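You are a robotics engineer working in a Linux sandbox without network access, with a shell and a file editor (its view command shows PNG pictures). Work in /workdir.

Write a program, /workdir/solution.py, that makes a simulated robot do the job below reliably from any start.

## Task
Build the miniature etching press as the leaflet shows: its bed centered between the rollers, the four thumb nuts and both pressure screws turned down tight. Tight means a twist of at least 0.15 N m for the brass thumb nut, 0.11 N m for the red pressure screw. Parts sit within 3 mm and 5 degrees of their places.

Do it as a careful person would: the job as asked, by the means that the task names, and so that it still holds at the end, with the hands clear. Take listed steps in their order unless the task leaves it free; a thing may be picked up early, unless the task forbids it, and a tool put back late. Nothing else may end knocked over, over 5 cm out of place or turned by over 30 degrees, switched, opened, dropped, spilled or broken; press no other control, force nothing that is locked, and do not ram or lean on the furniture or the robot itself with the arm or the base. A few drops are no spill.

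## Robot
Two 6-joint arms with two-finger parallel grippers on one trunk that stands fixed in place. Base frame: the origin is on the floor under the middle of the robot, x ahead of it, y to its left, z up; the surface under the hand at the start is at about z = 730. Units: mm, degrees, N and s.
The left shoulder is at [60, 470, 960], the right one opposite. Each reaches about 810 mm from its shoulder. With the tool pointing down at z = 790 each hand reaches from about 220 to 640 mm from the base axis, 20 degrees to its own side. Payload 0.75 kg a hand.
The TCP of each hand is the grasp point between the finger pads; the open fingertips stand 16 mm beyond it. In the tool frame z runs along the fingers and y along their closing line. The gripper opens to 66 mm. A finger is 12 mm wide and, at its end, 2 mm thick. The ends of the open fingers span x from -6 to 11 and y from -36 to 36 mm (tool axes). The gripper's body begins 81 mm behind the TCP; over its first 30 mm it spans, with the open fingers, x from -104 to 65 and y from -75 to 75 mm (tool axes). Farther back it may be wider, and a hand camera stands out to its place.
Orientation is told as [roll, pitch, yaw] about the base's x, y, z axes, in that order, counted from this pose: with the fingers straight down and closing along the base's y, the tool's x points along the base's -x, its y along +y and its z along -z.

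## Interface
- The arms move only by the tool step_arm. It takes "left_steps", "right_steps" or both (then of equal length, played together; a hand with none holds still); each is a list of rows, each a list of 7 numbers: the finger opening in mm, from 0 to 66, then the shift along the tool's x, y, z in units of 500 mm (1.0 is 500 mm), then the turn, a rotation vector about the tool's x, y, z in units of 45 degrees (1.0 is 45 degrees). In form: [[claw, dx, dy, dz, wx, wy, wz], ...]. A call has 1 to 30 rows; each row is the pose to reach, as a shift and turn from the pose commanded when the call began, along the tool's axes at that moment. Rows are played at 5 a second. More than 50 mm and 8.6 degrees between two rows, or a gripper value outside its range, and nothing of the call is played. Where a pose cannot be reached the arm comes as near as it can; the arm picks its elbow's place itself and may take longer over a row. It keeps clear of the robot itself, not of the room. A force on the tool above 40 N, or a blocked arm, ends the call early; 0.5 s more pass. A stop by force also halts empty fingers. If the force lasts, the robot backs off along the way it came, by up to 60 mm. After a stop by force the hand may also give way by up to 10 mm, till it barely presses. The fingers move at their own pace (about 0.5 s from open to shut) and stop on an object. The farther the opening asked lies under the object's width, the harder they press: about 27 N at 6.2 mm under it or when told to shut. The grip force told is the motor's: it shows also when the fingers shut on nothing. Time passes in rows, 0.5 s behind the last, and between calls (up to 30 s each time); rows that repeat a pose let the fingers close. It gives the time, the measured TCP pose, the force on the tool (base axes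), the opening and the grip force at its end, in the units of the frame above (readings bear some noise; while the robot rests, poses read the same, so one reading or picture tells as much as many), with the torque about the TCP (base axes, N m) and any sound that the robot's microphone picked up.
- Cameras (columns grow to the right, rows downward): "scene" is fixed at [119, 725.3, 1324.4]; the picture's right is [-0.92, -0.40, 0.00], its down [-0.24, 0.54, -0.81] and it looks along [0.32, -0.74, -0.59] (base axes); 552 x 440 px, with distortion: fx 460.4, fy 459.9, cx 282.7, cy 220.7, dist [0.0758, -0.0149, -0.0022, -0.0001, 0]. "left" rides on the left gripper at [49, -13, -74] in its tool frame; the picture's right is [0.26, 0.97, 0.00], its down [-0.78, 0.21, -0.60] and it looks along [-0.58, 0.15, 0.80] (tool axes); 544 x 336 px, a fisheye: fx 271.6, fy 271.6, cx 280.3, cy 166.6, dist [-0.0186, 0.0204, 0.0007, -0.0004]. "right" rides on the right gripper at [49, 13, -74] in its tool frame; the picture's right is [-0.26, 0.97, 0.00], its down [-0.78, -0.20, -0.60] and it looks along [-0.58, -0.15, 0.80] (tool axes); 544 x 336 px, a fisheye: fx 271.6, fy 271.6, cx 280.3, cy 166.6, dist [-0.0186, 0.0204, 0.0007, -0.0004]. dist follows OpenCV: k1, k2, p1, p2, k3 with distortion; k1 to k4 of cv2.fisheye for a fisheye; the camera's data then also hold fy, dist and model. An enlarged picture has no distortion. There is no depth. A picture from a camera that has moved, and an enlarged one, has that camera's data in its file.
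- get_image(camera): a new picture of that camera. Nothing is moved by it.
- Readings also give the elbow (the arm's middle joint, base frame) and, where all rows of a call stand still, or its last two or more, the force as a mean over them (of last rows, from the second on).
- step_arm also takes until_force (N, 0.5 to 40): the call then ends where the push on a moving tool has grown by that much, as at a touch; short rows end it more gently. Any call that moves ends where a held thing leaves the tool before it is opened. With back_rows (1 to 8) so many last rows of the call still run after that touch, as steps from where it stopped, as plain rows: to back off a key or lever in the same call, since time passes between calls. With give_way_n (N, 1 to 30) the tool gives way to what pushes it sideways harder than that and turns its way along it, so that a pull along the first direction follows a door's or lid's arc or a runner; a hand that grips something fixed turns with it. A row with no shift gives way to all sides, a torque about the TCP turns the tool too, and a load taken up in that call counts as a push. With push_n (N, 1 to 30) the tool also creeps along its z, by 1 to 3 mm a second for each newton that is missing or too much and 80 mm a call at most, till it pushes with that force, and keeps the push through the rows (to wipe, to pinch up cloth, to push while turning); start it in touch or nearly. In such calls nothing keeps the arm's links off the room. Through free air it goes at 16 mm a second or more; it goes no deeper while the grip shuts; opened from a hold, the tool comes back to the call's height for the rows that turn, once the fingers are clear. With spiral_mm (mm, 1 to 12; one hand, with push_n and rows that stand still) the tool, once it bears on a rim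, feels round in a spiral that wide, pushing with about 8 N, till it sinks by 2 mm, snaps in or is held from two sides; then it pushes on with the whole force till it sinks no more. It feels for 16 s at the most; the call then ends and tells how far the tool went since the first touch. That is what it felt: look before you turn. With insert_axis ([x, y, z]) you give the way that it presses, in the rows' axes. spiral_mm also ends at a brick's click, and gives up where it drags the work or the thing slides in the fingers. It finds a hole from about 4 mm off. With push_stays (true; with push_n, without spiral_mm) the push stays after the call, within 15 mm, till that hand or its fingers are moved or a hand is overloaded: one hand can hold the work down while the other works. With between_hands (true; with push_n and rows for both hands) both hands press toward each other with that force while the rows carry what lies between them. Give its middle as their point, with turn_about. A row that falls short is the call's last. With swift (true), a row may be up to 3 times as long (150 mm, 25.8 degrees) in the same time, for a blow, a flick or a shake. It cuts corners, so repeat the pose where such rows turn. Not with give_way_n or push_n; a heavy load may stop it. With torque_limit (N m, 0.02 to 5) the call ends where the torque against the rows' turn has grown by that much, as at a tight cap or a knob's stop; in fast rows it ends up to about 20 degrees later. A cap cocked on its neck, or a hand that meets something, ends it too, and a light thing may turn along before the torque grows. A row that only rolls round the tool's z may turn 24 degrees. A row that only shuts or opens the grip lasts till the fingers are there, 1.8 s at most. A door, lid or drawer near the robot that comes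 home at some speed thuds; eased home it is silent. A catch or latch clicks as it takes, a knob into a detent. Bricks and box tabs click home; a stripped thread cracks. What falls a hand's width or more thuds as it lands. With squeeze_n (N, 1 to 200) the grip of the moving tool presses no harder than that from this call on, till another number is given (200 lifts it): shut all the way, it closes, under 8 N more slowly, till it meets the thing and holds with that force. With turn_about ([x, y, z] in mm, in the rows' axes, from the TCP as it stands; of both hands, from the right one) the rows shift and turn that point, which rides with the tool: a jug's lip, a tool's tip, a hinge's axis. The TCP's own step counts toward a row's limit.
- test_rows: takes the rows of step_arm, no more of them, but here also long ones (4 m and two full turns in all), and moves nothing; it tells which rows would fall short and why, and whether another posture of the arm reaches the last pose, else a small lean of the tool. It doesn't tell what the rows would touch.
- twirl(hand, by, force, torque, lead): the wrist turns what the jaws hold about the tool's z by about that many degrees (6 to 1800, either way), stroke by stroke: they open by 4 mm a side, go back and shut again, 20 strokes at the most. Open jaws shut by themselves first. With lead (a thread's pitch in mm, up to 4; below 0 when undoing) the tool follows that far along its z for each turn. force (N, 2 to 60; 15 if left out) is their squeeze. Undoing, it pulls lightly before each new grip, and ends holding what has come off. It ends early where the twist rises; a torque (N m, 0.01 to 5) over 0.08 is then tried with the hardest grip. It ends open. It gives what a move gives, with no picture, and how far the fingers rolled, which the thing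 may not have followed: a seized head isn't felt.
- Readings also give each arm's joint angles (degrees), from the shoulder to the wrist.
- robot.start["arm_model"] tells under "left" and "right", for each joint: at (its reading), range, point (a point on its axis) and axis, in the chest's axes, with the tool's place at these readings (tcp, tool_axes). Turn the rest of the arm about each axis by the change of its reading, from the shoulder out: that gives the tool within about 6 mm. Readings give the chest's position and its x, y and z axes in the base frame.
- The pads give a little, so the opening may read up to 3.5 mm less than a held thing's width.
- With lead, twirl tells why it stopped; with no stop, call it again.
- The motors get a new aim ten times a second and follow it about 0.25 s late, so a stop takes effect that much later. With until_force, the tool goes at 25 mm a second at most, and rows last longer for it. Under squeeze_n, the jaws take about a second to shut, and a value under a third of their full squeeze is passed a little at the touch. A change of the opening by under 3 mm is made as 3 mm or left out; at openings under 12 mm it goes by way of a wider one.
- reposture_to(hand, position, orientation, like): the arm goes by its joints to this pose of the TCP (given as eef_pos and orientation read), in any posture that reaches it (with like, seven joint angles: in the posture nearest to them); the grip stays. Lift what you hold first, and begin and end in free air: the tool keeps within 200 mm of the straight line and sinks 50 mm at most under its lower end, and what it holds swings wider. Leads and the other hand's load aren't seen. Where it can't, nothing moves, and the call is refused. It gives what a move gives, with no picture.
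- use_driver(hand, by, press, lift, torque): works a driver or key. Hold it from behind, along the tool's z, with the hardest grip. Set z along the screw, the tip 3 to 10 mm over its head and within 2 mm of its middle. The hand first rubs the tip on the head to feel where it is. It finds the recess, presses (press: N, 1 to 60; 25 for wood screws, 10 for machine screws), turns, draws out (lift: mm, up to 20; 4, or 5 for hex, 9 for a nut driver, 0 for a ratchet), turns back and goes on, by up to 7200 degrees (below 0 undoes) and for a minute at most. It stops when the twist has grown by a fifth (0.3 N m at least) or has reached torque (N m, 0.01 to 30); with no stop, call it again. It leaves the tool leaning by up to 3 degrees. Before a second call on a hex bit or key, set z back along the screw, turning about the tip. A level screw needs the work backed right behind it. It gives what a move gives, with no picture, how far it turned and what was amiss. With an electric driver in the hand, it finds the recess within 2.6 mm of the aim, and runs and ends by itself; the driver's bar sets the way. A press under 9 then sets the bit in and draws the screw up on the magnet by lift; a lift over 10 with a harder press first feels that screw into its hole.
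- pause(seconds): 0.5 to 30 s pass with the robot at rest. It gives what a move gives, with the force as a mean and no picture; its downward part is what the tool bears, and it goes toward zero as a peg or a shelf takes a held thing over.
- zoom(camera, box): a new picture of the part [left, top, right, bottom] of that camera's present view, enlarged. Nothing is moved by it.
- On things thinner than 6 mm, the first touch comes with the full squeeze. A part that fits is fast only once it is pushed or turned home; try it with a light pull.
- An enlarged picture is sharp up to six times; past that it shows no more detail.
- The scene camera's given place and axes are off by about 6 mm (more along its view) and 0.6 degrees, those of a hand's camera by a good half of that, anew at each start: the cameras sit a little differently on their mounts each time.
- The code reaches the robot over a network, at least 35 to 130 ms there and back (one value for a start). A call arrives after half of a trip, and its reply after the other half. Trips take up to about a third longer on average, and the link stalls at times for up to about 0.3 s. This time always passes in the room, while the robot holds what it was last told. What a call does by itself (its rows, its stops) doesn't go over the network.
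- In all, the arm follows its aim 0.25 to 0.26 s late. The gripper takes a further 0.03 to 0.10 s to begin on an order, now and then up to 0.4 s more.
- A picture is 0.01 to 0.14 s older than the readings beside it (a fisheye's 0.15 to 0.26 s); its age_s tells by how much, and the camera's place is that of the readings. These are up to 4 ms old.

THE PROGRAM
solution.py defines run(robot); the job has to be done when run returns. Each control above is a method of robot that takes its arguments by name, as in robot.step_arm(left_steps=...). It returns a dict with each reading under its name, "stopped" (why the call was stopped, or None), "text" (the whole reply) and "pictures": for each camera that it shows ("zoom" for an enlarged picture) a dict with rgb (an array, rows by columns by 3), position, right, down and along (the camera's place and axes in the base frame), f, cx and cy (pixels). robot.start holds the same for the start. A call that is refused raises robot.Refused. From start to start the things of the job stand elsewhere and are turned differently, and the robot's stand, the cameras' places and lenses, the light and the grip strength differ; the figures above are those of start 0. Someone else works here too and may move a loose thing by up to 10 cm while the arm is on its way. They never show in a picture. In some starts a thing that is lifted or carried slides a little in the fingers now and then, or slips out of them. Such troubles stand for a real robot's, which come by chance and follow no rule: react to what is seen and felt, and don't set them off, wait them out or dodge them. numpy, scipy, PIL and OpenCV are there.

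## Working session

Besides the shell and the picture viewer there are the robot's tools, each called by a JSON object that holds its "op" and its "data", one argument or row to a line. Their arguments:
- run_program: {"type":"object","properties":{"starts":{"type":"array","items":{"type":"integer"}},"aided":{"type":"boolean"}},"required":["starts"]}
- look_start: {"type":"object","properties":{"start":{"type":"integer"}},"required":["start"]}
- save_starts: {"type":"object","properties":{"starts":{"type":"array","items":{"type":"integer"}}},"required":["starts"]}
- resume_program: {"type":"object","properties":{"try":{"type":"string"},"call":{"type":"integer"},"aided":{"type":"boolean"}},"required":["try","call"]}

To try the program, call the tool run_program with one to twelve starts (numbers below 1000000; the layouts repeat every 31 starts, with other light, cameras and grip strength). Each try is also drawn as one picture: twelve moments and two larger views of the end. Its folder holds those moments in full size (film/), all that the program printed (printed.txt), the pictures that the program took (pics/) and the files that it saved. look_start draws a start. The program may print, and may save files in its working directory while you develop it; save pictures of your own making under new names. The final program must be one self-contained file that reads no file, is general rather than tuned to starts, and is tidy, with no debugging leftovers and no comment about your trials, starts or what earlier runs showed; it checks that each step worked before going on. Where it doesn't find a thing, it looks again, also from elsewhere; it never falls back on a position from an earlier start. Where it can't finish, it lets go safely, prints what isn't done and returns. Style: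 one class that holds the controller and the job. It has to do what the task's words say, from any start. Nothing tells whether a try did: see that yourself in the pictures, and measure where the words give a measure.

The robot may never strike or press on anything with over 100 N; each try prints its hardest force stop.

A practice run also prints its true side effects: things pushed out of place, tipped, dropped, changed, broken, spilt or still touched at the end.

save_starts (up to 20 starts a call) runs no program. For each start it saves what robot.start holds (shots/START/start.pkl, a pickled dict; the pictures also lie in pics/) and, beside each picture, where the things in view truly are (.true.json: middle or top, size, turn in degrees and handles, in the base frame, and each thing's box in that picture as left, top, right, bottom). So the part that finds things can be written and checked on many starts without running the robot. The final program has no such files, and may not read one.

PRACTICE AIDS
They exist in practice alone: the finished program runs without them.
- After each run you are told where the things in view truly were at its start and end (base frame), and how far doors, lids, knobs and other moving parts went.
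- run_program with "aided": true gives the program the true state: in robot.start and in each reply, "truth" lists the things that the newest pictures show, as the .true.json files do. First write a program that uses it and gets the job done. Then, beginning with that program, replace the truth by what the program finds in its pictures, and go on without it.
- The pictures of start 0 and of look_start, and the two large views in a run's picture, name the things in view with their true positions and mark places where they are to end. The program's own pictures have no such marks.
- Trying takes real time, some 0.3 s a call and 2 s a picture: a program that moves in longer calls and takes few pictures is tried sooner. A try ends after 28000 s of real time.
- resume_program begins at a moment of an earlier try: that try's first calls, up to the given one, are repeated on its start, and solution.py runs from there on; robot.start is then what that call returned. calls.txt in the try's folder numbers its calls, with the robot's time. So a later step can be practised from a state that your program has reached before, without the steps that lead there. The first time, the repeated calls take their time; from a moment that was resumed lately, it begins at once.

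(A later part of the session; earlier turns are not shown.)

```bash
cd /workdir; ls; cat build.sh; wc -l src/*
```

```text
__pycache__
build.sh
dev
mont.py
pics
runs
shots
show.sh
solution.py
src
start0
#!/bin/sh
cd /workdir; cat src/[a-z]_*.py > dev/lib.py
if [ -n "$1" ]; then cat dev/lib.py dev/harness.py dev/$1.py > solution.py; else cp dev/lib.py solution.py; fi
python3 -m py_compile solution.py
   130 src/a_geo.py
   332 src/b_shape.py
   207 src/c_vis.py
   187 src/d_core.py
   444 src/e_look.py
   585 src/f_plan.py
   173 src/g_job.py
  2058 total
```

```bash
cd /workdir; cat src/a_geo.py src/d_core.py
```

```text
"""Builds the miniature etching press with two soft arms, guided by the hand cameras.

Poses are 4x4 matrices in mm; angles are in degrees.
"""
import re
from functools import lru_cache
from itertools import combinations, product
from types import SimpleNamespace as Record

import cv2
import numpy as np
from scipy.optimize import least_squares
from scipy.spatial import ConvexHull
from scipy.spatial.transform import Rotation

TABLE = 730.


# ---------------------------------------------------------------- poses

def rot(axis, degrees):
    c, s = np.cos(np.radians(degrees)), np.sin(np.radians(degrees))
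    i, j = {'x': (1, 2), 'y': (2, 0), 'z': (0, 1)}[axis]
    pose = np.eye(4)
    pose[i, i], pose[i, j], pose[j, i], pose[j, j] = c, -s, s, c
    return pose


def shift(x=0., y=0., z=0.):
    pose = np.eye(4)
    pose[:3, 3] = x, y, z
    return pose


def twist(v):
    """The pose for a shift and a rotation vector."""
    pose = shift(*v[:3])
    pose[:3, :3] = Rotation.from_rotvec(np.array(v[3:], float), degrees=True).as_matrix()
    return pose


def untwist(pose):
    return np.r_[pose[:3, 3], Rotation.from_matrix(pose[:3, :3]).as_rotvec(degrees=True)]


def inv(pose):
    back = np.eye(4)
    back[:3, :3] = pose[:3, :3].T
    back[:3, 3] = -pose[:3, :3].T @ pose[:3, 3]
    return back


def apply(pose, points):
    return np.asarray(points, float) @ pose[:3, :3].T + pose[:3, 3]


def unit(v):
    v = np.asarray(v, float)
    return v / (np.linalg.norm(v, axis=-1, keepdims=True) + 1e-12)


def norm(v):
    return float(np.linalg.norm(v))


def wrap(angle, period=360.):
    return (angle + period / 2) % period - period / 2


def angle(a, b):
    return float(np.degrees(np.arccos(np.clip(unit(a) @ unit(b), -1, 1))))


def heading(v):
    return float(np.degrees(np.arctan2(v[1], v[0])))


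def placed(pose, position):
    """The same orientation at another position."""
    return shift(*(np.asarray(position, float) - pose[:3, 3])) @ pose


def aligned(pose, own, way):
    """The pose, turned about its origin as little as it takes to point its vector `own` along `way`."""
    now = pose[:3, :3] @ own + 1e-8
    return placed(twist([0, 0, 0, *unit(np.cross(now, way)) * angle(now, way)]) @ pose, pose[:3, 3])


def blend(a, b, share):
    return a @ twist(untwist(inv(a) @ b) * share)


UP = np.array([0., 0., 1.])
DOWN = rot('y', 180)
NUDGES = [twist(.01 * row) for row in np.eye(6)]


# ---------------------------------------------------------------- the arms' links

UPPER_ARM, FOREARM, HAND = np.array([60., 0., 300.]), 300., 199.8
JOINT_LOW, JOINT_HIGH = np.array([-170, -95, 24, -165, 14, -168.]), np.array([170, 69, 170, 165, 120, 168.])


def shoulder(side):
    return np.array([60., 470. * side, 960.])


def forward(side, q):
    return (shift(*shoulder(side)) @ rot('z', -side * q[0]) @ rot('y', q[1]) @ shift(*UPPER_ARM) @ rot('y', q[2])
            @ shift(z=FOREARM) @ rot('z', -side * q[3]) @ rot('y', q[4]) @ rot('z', -side * q[5]) @ shift(z=HAND))


def wrist(side, pose):
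    """The wrist as seen from the shoulder."""
    return pose[:3, 3] - HAND * pose[:3, 2] - shoulder(side)


def inverse(side, pose):
    w, upper = wrist(side, pose), norm(UPPER_ARM)
    crook = np.arctan2(UPPER_ARM[0], UPPER_ARM[2])
    bend = np.arccos(np.clip((w @ w - upper ** 2 - FOREARM ** 2) / (2 * upper * FOREARM), -1, 1))
    lean = np.arctan2(np.hypot(w[0], w[1]), w[2]) - np.arctan2(FOREARM * np.sin(bend), upper + FOREARM * np.cos(bend))
    rest = (rot('z', heading(w)) @ rot('y', np.degrees(lean + bend))).T @ pose
    return np.array([-side * heading(w), np.degrees(lean - crook), np.degrees(bend + crook), -side * heading(rest[:2, 2]),
                     angle(rest[:3, 2], UP), -side * heading([-rest[2, 0], rest[2, 1]])])


def joint_way(side, start, goal):
    return [forward(side, q) for q in np.linspace(inverse(side, start), inverse(side, goal), 13)]


# ---------------------------------------------------------------- the robot and the job

EYES = {'left': twist([48.8, -13.3, -73.8, -31.1, -24., 72.45]), 'right': twist([48.5, 11.7, -74.4, -25.6, -33.4, 100.8])}
DROOP = np.array([0, .5, .3, 0, .6, 0])
DROOP_LIMITS = (-1, -.3, -1, -2, -1.2, -2), (1, 1.6, 2, 2, 1.6, 2)
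REACH, EASY = 594., 574.
CLEAR = TABLE + 150.
TOW_END = 312.
STROKE = 300.
CELL, MAP_CORNER, MAP_SIZE = 4., np.array([120., -600.]), (180, 300)


def cells_of(points):
    return ((points[..., :2] - MAP_CORNER) / CELL).astype(int)


class PressBuilder:
    """The controller for both arms, and the job."""

    def __init__(self, robot):
        self.robot, self.reading = robot, robot.start
        self.left, self.right = self.arms = [
            Record(name=name, side=side, slots=slots, eye=EYES[name], opening=66., held=None, grip=None, balks=0,
                   span=0., goal=None, droop=DROOP, command=None, lens=make_view(robot.start['pictures'][name]), table=None)
            for name, side, slots in (('left', 1, slice(0, 6)), ('right', -1, slice(6, 12)))]
        # What the joints' readings are off by, for both arms, then the frame's x, y and turn.
        self.belief = np.zeros(15)
        self.doubt = np.diag(np.r_[[2, 2, 2, 3.5, 3.5, 3.5] * 2, 50, 50, 20] ** 2)
        self.things, self.frame, self.middle, self.last_places = [], a_thing(FRAME, shift(z=TABLE)), None, {}
        self.bare, self.rest_drawn = np.zeros(MAP_SIZE, bool), False
        for arm in self.arms:
            arm.command = forward(arm.side, self.read_joints(arm) - DROOP)

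    # ------------------------------------------------------------ readings and motion

    def call(self, control, **arguments):
        reply = getattr(self.robot, control)(**arguments)
        if 'left_eef_pos' in reply:
            for arm in self.arms:
                key = arm.name + '_joint angles'
                moved = np.abs(np.subtract(reply[key], self.reading[key])).max()
                self.doubt[arm.slots, arm.slots] += np.eye(6) * min(.002 * moved, .1)
            self.reading = reply
        return reply

    def read_joints(self, arm):
        pose = shift(*self.reading[arm.name + '_eef_pos'])
        pose[:3, :3] = Rotation.from_euler('xyz', self.reading[arm.name + '_orientation'], degrees=True).as_matrix()
        return inverse(arm.side, pose @ DOWN)

    def tool(self, arm):
        """Where the tool truly is."""
        return forward(arm.side, self.read_joints(arm) + self.belief[arm.slots])

    def camera(self, arm):
        return self.tool(arm) @ arm.eye

    def width(self, arm):
        return self.reading[arm.name + '_gripper_width']

    def reaches(self, arm, pose, limit=REACH):
        joints = inverse(arm.side, pose) - self.belief[arm.slots]
        return norm(wrist(arm.side, pose)) < limit and (joints > JOINT_LOW).all() and (joints < JOINT_HIGH).all()

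    def drawn_in(self, arm, pose):
        """The pose, righted and moved level toward the shoulder as far as it takes to be in reach."""
        for _ in range(4):
            joints = inverse(arm.side, pose)
            bent = joints[4] - self.belief[arm.slots][4] - JOINT_HIGH[4] - 1
            if bent > 0:
                pose = placed(forward(arm.side, joints - bent * np.eye(6)[4]), pose[:3, 3])
            x, y, z = wrist(arm.side, pose)
            over = np.hypot(x, y) - np.sqrt((REACH + 2) ** 2 - z * z)
            pose = shift(*unit([-x, -y]) * max(over, 0)) @ pose
        return pose

    def aim(self, arm, pose, droop=None):
        """The command that brings the tool to this true pose."""
        return forward(arm.side, inverse(arm.side, pose) - self.belief[arm.slots] - (arm.droop if droop is None else droop))

    def learn_droop(self, arm, share=1.):
        """Learns how the joints lag behind their command; more than the limits would come from a touch."""
        lag = self.read_joints(arm) - inverse(arm.side, arm.command)
        arm.droop = np.clip(arm.droop + share * (lag - arm.droop), *DROOP_LIMITS)

    def follow(self, arm, command, reply):
        """Keeps track of the command; after a move that ended early the robot holds the pose that it has reached."""
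        arm.command, shortfalls = command, re.findall(r'short by ([\d.]+) mm', reply['text'])
        if reply['stopped'] or shortfalls and float(shortfalls[-1]) > 8:
            arm.command, arm.droop = forward(arm.side, self.read_joints(arm) - DROOP), DROOP
        if reply['stopped'] or shortfalls:
            raise RuntimeError(reply['stopped'] or 'a pose was out of reach')

    def play(self, arm, commands, **options):
        """Sends one row for each command."""
        for first in range(0, len(commands), 20):
            chunk = commands[first:first + 20]
            rows = [[float(arm.opening), *(untwist(inv(arm.command) @ c) / [500, 500, 500, 45, 45, 45]).tolist()] for c in chunk]
            self.follow(arm, chunk[-1], self.call('step_arm', **{arm.name + '_steps': rows}, **options))

    def glide(self, arm, poses, pace=12., rest=1, **options):
        """Moves along straight lines through true poses, by `pace` mm a row."""
        commands = [arm.command]
        for goal in (self.aim(arm, pose) for pose in poses):
            start = commands[-1]
            way = untwist(inv(start) @ goal)
            count = int(max(norm(way[:3]) / pace, norm(way[3:]) / 6)) + 1
            commands += [blend(start, goal, (k + 1) / count) for k in range(count)]
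        self.play(arm, commands[1:] + commands[-1:] * rest, **options)

    def reposture(self, arm, pose):
        """Goes to a true pose by the joints; this also makes the commanded pose known again."""
        command = self.aim(arm, pose)
        try:
            reply = self.call('reposture_to', hand=arm.name, position=command[:3, 3].tolist(),
                              orientation=Rotation.from_matrix((command @ DOWN)[:3, :3]).as_euler('xyz', degrees=True).tolist(),
                              like=np.insert(inverse(arm.side, command), 2, 0).tolist())
        except self.robot.Refused:
            self.glide(arm, joint_way(arm.side, self.tool(arm), pose)[1:], 30)
        else:
            self.follow(arm, command, reply)

    def lowest(self, arm, pose):
        points = np.r_[hand_shape(66).corners, apply(arm.grip, arm.held.kind.shape.corners) if arm.held else np.zeros((0, 3))]
        return apply(pose, points)[:, 2].min()

    def travel(self, arm, pose):
        other = self.right if arm is self.left else self.left
        if self.tool(other)[1, 3] * other.side < 380:
            self.park(other)
        self.swing(arm, pose)

    def swing(self, arm, pose, level=CLEAR):
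        """Goes up, across and down to a pose."""
        arm.droop = DROOP
        ends = [self.tool(arm), pose]
        for extra in range(0, 100, 10):
            start, goal = (self.drawn_in(arm, shift(z=max(0, level + extra - self.lowest(arm, p))) @ p) for p in ends)
            if min(self.lowest(arm, p) for p in joint_way(arm.side, start, goal)) > level - 8:
                break
        if start[2, 3] > ends[0][2, 3] + 8:
            self.glide(arm, [self.drawn_in(arm, placed(ends[0], [*ends[0][:2, 3], start[2, 3]]))], 30, 0)
        self.reposture(arm, goal)
        self.glide(arm, [pose], 25)

    def park(self, arm):
        self.swing(arm, shift(330, 450 * arm.side, TABLE + 230) @ DOWN)

    def set_opening(self, arm, opening, **options):
        arm.opening = opening
        self.play(arm, [arm.command], **options)

    def hop(self, arm, pose, rise=30., share=1.):
        """Comes down on a pose from above, always the same way, so that the joints' friction repeats and can be learnt."""
        out = unit([*wrist(arm.side, pose)[:2], 0])
        above = self.drawn_in(arm, shift(z=rise) @ pose)
        aside = shift(*(15 * UP + 8 * np.cross(UP, out) - 12 * out)) @ above
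        if not self.is_free(arm, aside, self.width(arm), arm.held):
            aside = shift(z=15) @ above
        self.glide(arm, [above, self.drawn_in(arm, aside), above, pose], 8)
        self.learn_droop(arm, share)

    def sink(self, arm, depth, press=5.):
        """Goes straight down by depth, asking for at most `press` mm more; returns how far short it stays."""
        level, asked, short = self.tool(arm)[2, 3] - depth, 0., depth
        while short > .6 and asked < depth + press - .5 and asked - (depth - short) < press + 2:
            step = min(max(short, 1.5), depth + press - asked, 15)
            count = int(step / 3) + 1
            self.play(arm, [shift(z=-step * (k + 1) / count) @ arm.command for k in range(count)])
            asked, short = asked + step, self.tool(arm)[2, 3] - level
        return short

    def rising_droop(self, arm):
        """By how much the joints lag behind their command while the hand goes up."""
        return np.array([0, norm(wrist(arm.side, self.tool(arm))) / 235, .95, 0, -.1, 0])

    def relax(self, arm):
        """Commands the pose that the hand has, so that it no longer strains against what it touches."""
        self.play(arm, [self.aim(arm, self.tool(arm), (DROOP + self.rising_droop(arm)) / 2)])

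    def rise(self, arm, height, way=UP):
        """Goes straight up; the first row takes up the joints' friction, which would else swing the fingers inward."""
        here, droop = self.tool(arm), self.rising_droop(arm)
        commands = [self.aim(arm, self.drawn_in(arm, shift(*z * way) @ here), droop)
                    for z in np.r_[0, 3, 7, np.arange(12, height, 10), height] if z <= height]
        self.play(arm, [blend(arm.command, commands[0], .5), *commands])
```

```bash
cd /workdir; sed -n 1,300p src/f_plan.py
```

```text
    # ------------------------------------------------------------ choosing grasps

    def strain(self, arm, tool):
        """How awkward a tool pose is for the arm; infinite where it is out of reach."""
        if tool[2, 2] > -.6 or not self.reaches(arm, tool):
            return np.inf
        joints = inverse(arm.side, tool)
        return ((angle(-tool[:3, 2], UP) / 22) ** 2 + max(0., norm(wrist(arm.side, tool)) - 560) / 25
                + max(0., joints[1] - self.belief[arm.slots][1] - 65) * 2 + (joints[3] / 70) ** 2 + (joints[5] / 160) ** 4)

    def is_free(self, arm, tool, opening, thing, margin=2.5):
        """Whether the hand can come straight down to this pose without touching anything but the thing."""
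        hand = hand_shape(round(opening))
        if (apply(tool, hand.corners)[:, 2].min() < TABLE + min(margin - 2, .5)
                or gap(hand, self.aim(arm, tool), PLATFORM, np.eye(4), 7) < 6):
            return False
        return all(gap(hand, shift(z=up) @ tool, other.kind.shape, other.pose, margin + 1) > margin
                   for other in self.things if other is not thing and (thing is None or other.host is not thing)
                   and norm(other.pose[:2, 3] - tool[:2, 3]) < 250
                   for up in (0, 20, 45))

    def easiest(self, arm, tools, opening, thing, margin=2.5, bound=np.inf):
        """The least awkward of the tool poses that is free, with its cost."""
        for cost, tool in sorted(((self.strain(arm, tool), tool) for tool in tools), key=lambda option: option[0])[:30]:
            if cost < bound and self.is_free(arm, tool, opening, thing, margin):
                return cost, tool
        return np.inf, None

    def easiest_goal(self, arm, thing, grip, width, goals, bound=np.inf):
        """Of the goals, each a cost and a pose, the one that a thing held like this is best brought to."""
        best = None
        for extra, goal in goals:
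            if extra < bound:
                tools = [goal @ turn @ inv(grip) for turn in thing.kind.alike]
                cost, tool = self.easiest(arm, tools, width + 5, thing, .5, bound - extra)
                if tool is not None:
                    bound, best = extra + cost, tool @ grip
        return (np.inf if best is None else bound), best

    def plan(self, thing, choices, goals):
        """The best way to take a thing so that it can be brought to one of the goals."""
        options, best = [], Record(cost=np.inf)
        for arm, grasp in product(self.arms, choices):
            tools = [thing.pose @ turn @ grasp.tool for turn in thing.kind.alike]
            options.append((grasp.cost + min(self.strain(arm, tool) for tool in tools), arm, grasp, tools))
        for least, arm, grasp, tools in sorted(options, key=lambda option: option[0]):
            if least >= best.cost:
                break
            cost, tool = self.easiest(arm, tools, grasp.opening, thing)
            if tool is not None:
                cost += grasp.cost
                cost += self.easiest_goal(arm, thing, grasp.grip, grasp.width, goals, best.cost - cost)[0]
                if cost < best.cost:
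                    best = Record(cost=cost, arm=arm, thing=thing, grasp=grasp, tool=inv(thing.pose) @ tool)
        return best

    def room_for(self, thing):
        """For each cell of the table: how far it is from other things, from unseen ground and from the frame's ways."""
        free = cv2.morphologyEx(self.bare.astype(np.uint8), cv2.MORPH_CLOSE, np.ones((3, 3), np.uint8))
        for other in sorted(self.things, key=lambda other: other is not thing):
            outline = cv2.convexHull(cells_of(apply(other.pose, other.kind.shape.corners))[:, ::-1].astype(np.int32))
            cv2.fillConvexPoly(free, outline, int(other is thing))
        x, y = self.frame.pose[:2, 3]
        (_, low), (far, high) = cells_of(np.array([[0, min(y, -25) - 95], [x + 105, max(y, 0) + 85]]))
        free[:far, low:high] = 0
        return cv2.distanceTransform(free, cv2.DIST_L2, 5) * CELL

    def resting_places(self, thing):
        """Free poses to put a thing aside in, each with a cost: upright, or else so that it can be stood up next.

        Where the hand can't turn it that far, it is leant over till it topples.
        """
        kind, goals, room, outline = thing.kind, [], self.room_for(thing), self.table_outline()
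        if kind is SCREW:
            goals = [(0., holder.pose @ hole.pose) for holder in self.loose(BLOCK) for hole in self.free_holes(holder, thing)]
        spots = np.array(list(product(range(260, 620, 20), range(-480, 481, 20), [TABLE])))
        away = np.min([np.linalg.norm((spots - shoulder(side))[:, :2], axis=1) for side in (-1, home_side(kind))], axis=0)
        brink = np.array([cv2.pointPolygonTest(outline, spot[:2].tolist(), True) for spot in spots])
        remote = np.maximum(np.abs(away - 400) - 65, 0) / 25 + np.maximum(120 - brink, 0) / 50
        cramped = np.maximum(440 - away, 0) / 20 + 3 * (spots[:, 0] < 380) + 5 * (np.linalg.norm(spots - thing.pose[:3, 3], axis=1) < 60)
        for rest in kind.rests[kind is SCREW:] + TOPPLING.get(kind.name, []):
            tilt = angle(rest[:3, 2], UP)
            for turn in range(0, 360, 360 if kind.alike is SPINS and abs(rest[2, 2]) > .99 else 30):
                pose = rot('z', turn) @ rest
                cells = cells_of(spots[:, None] + apply(pose, edges(kind.shape, 16.)[0]))
                free = room[cells[..., 0], cells[..., 1]].min(1)
                costs = remote + (tilt > 10) * cramped + np.maximum(45 - free, 0) / 10 + 1e3 * (free < 16)
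                for side in 1, -1:
                    for k in np.argsort(costs + 1e3 * (spots[:, 1] * side < 0))[:3]:
                        if costs[k] < 1e3 and spots[k, 1] * side > 0:
                            awry = abs(wrap(heading(pose[:2, 2]) - heading(shoulder(side) - spots[k])))
                            goals.append((costs[k] + (tilt > 10) * (tilt / 2 + awry / 15), shift(*spots[k]) @ pose))
        return sorted(goals, key=lambda goal: goal[0])

    def free_holes(self, holder, screw):
        return [hole for hole in HOLES if all(other is screw or norm((holder.pose @ hole.pose - other.pose)[:3, 3]) > 15
                                              for other in self.loose(SCREW))]

    # ------------------------------------------------------------ taking and letting go

    def hover(self, arm, tool, thing):
        """Brings the hand near a grasp, with the thing in view."""
        for back in 70, 55, 40, 25:
            pose = self.drawn_in(arm, shift(z=70 - back) @ tool @ shift(z=-back))
            if self.is_free(arm, pose, arm.opening, thing):
                break
        self.travel(arm, pose)

    def close_in(self, plan):
        """Brings the open fingers round a thing as planned, by sight."""
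        self.empty_hands()
        arm, thing, before = plan.arm, plan.thing, plan.thing.pose
        arm.opening = plan.grasp.opening
        self.hover(arm, before @ plan.tool, thing)
        for attempt in range(6):
            if not self.see(arm, thing, 3 if attempt else 18):
                if thing.host is not self.frame or not any(self.sightings(arm, thing)):
                    self.forget(thing)
                raise RuntimeError('the %s is not where it was' % thing.kind.name)
            if not attempt:
                self.scan(arm)
            tool = nearest_alike(thing.kind, thing.pose, before) @ plan.tool
            if not self.is_free(arm, tool, arm.opening, thing, 1.):
                self.see_neighbours(arm, thing)
            if not self.is_free(arm, tool, arm.opening, thing, 1.):
                raise RuntimeError('there is no room for the fingers')
            if attempt and norm((tool - self.tool(arm))[:2, 3]) < .9 + .2 * attempt:
                break
            top = apply(thing.pose, thing.kind.shape.corners * [1, thing.kind is not WHEEL, 1])[:, 2].max()
            clear = min(top + 4 - apply(tool, [0, 0, 16])[2], 22)
            self.hop(arm, shift(z=clear) @ tool, share=.6 if attempt else 1.)
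        if self.sink(arm, (self.tool(arm) - tool)[2, 3]) > 2.5:
            if thing.kind in ROLLERS and thing.host is not self.frame:
                self.forget(thing)
            raise RuntimeError('the fingers met something')

    def grip(self, plan):
        """Shuts the fingers on a thing as planned."""
        arm, thing, grip = plan.arm, plan.thing, plan.grasp.grip
        self.close_in(plan)
        self.set_opening(arm, 0)
        if abs(self.width(arm) - plan.grasp.width + 1) > 3:
            if thing.host is not self.frame:
                self.forget(thing)
            raise RuntimeError('the grasp missed')
        arm.held, arm.span, arm.balks = thing, self.width(arm), 0
        arm.grip = aligned(nearest_alike(thing.kind, inv(self.tool(arm)) @ thing.pose, grip), grip[1, :3], [0, 1, 0])
        arm.grip[1, 3] = grip[1, 3]

    def take(self, plan):
        """Grips a thing, lifts it and measures how it sits in the fingers."""
        arm = plan.arm
        self.grip(plan)
        arm.held.host = None
        self.doubt[arm.slots, arm.slots] += np.eye(6) * .15
        self.rise(arm, 40)
        self.check_hold(arm)

    def holds(self, arm):
        return arm.held is not None and abs(self.width(arm) - arm.span) < 4

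    def check_hold(self, arm, by_sight=True):
        """Makes sure that the part is still between the fingers, and finds anew how it sits there."""
        if not (self.holds(arm) and (self.see_held(arm) or self.see_held(arm, 12) or not by_sight)):
            raise RuntimeError('the part has slipped')

    def let_go(self, arm):
        """Opens the fingers, at first so little that a roller can't get away, and draws them up along their faces."""
        self.relax(arm)
        thing, arm.held = arm.held, None
        thing.pose = self.tool(arm) @ arm.grip
        for more in 3.5, 9:
            self.set_opening(arm, min(arm.span + more, 66))
        closing = self.tool(arm)[:3, 1]
        self.rise(arm, 40, unit(UP - closing * closing[2]) if abs(closing[2]) > .4 else UP)

    def place_aside(self, arm):
        """Where to set the held thing down: as it rests best, or else just as it hangs in the fingers."""
        places = [(cost, pose) for cost, pose in self.resting_places(arm.held) if arm.balks < 2 or pose[2, 3] < TABLE + 26]
        _, goal = self.easiest_goal(arm, arm.held, arm.grip, arm.span, places)
        if goal is not None:
            return goal
        tools = [placed(turn @ DOWN, pose[:3, 3]) for _, pose in places for turn in SPINS[::4]]
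        _, tool = self.easiest(arm, [shift(z=TABLE + 1 - self.lowest(arm, tool)) @ tool for tool in tools], arm.span + 5, arm.held, 12)
        if tool is None:
            raise RuntimeError('there is no place to put the %s' % arm.held.kind.name)
        return tool @ arm.grip

    def put_aside(self, arm):
        """Sets the held thing down on a free spot, a screw in its block if it can."""
        thing, arm.goal = arm.held, self.place_aside(arm)
        if thing.kind is SCREW and arm.goal[2, 3] > TABLE + 26:
            holder, arm.balks = self.loose(BLOCK)[0], arm.balks + 1
            self.insert(arm, holder, min(HOLES, key=lambda hole: norm((holder.pose @ hole.pose - arm.goal)[:3, 3])))
        else:
            self.travel(arm, shift(z=60) @ arm.goal @ inv(arm.grip))
            self.check_hold(arm, by_sight=False)
            self.hop(arm, shift(z=8) @ arm.goal @ inv(arm.grip))
            self.sink(arm, (self.tool(arm) @ arm.grip - arm.goal)[2, 3] + 2, 3)
        self.let_go(arm)
        thing.pose = placed(arm.goal, [*thing.pose[:2, 3], arm.goal[2, 3]])
        steady = any(angle(thing.pose[2, :3], (rest @ turn)[2, :3]) < 1 for rest, turn in product(thing.kind.rests, thing.kind.alike))
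        if not (steady and self.see(arm, thing, 8)):
            self.forget(thing)

    def empty_hands(self):
        for arm in self.arms:
            if arm.held:
                self.put_aside(arm)

    def plan_relay(self, thing):
        cradled = thing.host and thing.kind in ROLLERS
        return self.plan(thing, [grasp for grasp in thing.kind.handles if not (cradled and grasp.skew)], self.resting_places(thing))

    def inspect(self, thing, turn=-30):
        """Takes a close look at a thing and its neighbours."""
        arm = self.left if thing.pose[1, 3] > 0 else self.right
        self.look_at(arm, thing.pose[:3, 3], 250, turn, -15)
        if self.see(arm, thing, 18):
            self.see_neighbours(arm, thing)
        elif thing.host is not self.frame:
            self.forget(thing)
        return arm

    def draw_rest(self, roller):
        """Slides the rest a little nearer, but only once, if the plain roller lies on it beyond reach."""
        if self.rest_drawn or self.plan_relay(roller).cost < np.inf:
            return
        plan = self.plan_in_place(roller.host, REST.grasps)
        self.grip(plan)
        self.rest_drawn, tool = True, self.tool(plan.arm)
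        try:
            self.glide(plan.arm, [shift(*-36 * unit(wrist(plan.arm.side, tool)[:2])) @ tool], 4)
        finally:
            self.let_go(plan.arm)
            self.forget(plan.thing)

    def relay(self, things):
        """Moves whichever of the things is easiest to a better place."""
        plan = min((self.plan_relay(thing) for thing in things), key=lambda plan: plan.cost)
        if plan.cost == np.inf:
            for thing in things:
                self.inspect(thing)
                if thing.kind is ROLLER and thing.host and thing.host.kind is REST and self.knows(thing):
                    self.draw_rest(thing)
            raise RuntimeError('the %s is out of reach' % things[0].kind.name)
        self.take(plan)
        self.put_aside(plan.arm)

    # ------------------------------------------------------------ bringing the frame into reach

    def stretch(self, frame):
        """How far a wrist must be from its shoulder to work at all seats; a hand may lean a little unless it has to screw.

        Where one arm can't do all the screwing, each does that on its own side.
        """
        laying = max(wrist_reach(frame, seat, home_side(seat.kind)) for seat in LAID) - 12
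        alone = max(wrist_reach(frame, seat, home_side(seat.kind)) for seat in SCREWED)
        shared = max(wrist_reach(frame, seat, np.sign(seat.pose[1, 3])) for seat in SCREWED)
        return min(max(far, EASY) + 3 * max(far - REACH, 0) + extra for far, extra in ((max(laying, alone), 0), (max(laying, shared), 35)))

    def in_the_way(self, start, way, margin):
        """The things that the frame would come near on a straight way."""
        poses = [shift(*np.multiply(way, share)) @ start for share in np.linspace(0, 1, int(norm(way) / 40) + 2)]
        return [thing for thing in self.things if thing is not self.frame and thing.host is not self.frame and any(
            gap(FRAME.shape, pose, thing.kind.shape, thing.pose, margin + 1) < margin for pose in poses
            if norm((pose - thing.pose)[:2, 3]) < 130 + thing.kind.shape.radius)]

    def hemmed_in(self, way):
        """The things that would be much harder to take once the frame has gone that way and the press is built."""
        near = [thing for thing in self.things if is_movable(thing)
                and norm((thing.pose - self.frame.pose)[:2, 3] - way) < 170 + thing.kind.shape.radius]
        now, things = [self.plan_relay(thing).cost for thing in near], self.things
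        self.things = things + [a_thing(seat.kind, seat.pose, self.frame) for seat in LAID + SCREWED if seat.kind is not LOWER]
        self.belief[12:14] += way
        self.settle()
        then = [self.plan_relay(thing).cost for thing in near]
        self.things = things
        self.belief[12:14] -= way
        self.settle()
        return [thing for thing, before, after in zip(near, now, then) if after > before + 3]

    def station(self, start):
        """How good the best place to work is that the frame can be shoved to sideways, and its y."""
        options = [(self.stretch(shift(y=way) @ start) + abs(way) / 20 + 6 * (way != 0), way)
                   for way in [0, *range(-240, -7, 4), *range(8, 241, 4)]]
        for cost, way in sorted(options):
            first = np.sign(way) * 8
            if way == 0 or all(is_movable(thing) for thing in self.in_the_way(shift(y=first) @ start, (0, way - first), 12)):
                return cost, start[1, 3] + way

    def nearest_x(self):
        """How near the robot the frame can be brought, staying on the table and with room for the bed."""
        edge = MAP_CORNER[0] + CELL * np.argmax(self.bare.sum(1) > self.bare.sum(1).max() / 3)
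        return max(TOW_END, edge + 50)

    def handle_for(self, way):
        """The arm, its opening and the tool's pose in the frame's axes with which to move the frame along x or y, and how far.

        The frame is towed by its near wall as far as the robot's own stand allows, and by its far wall from there on.
```

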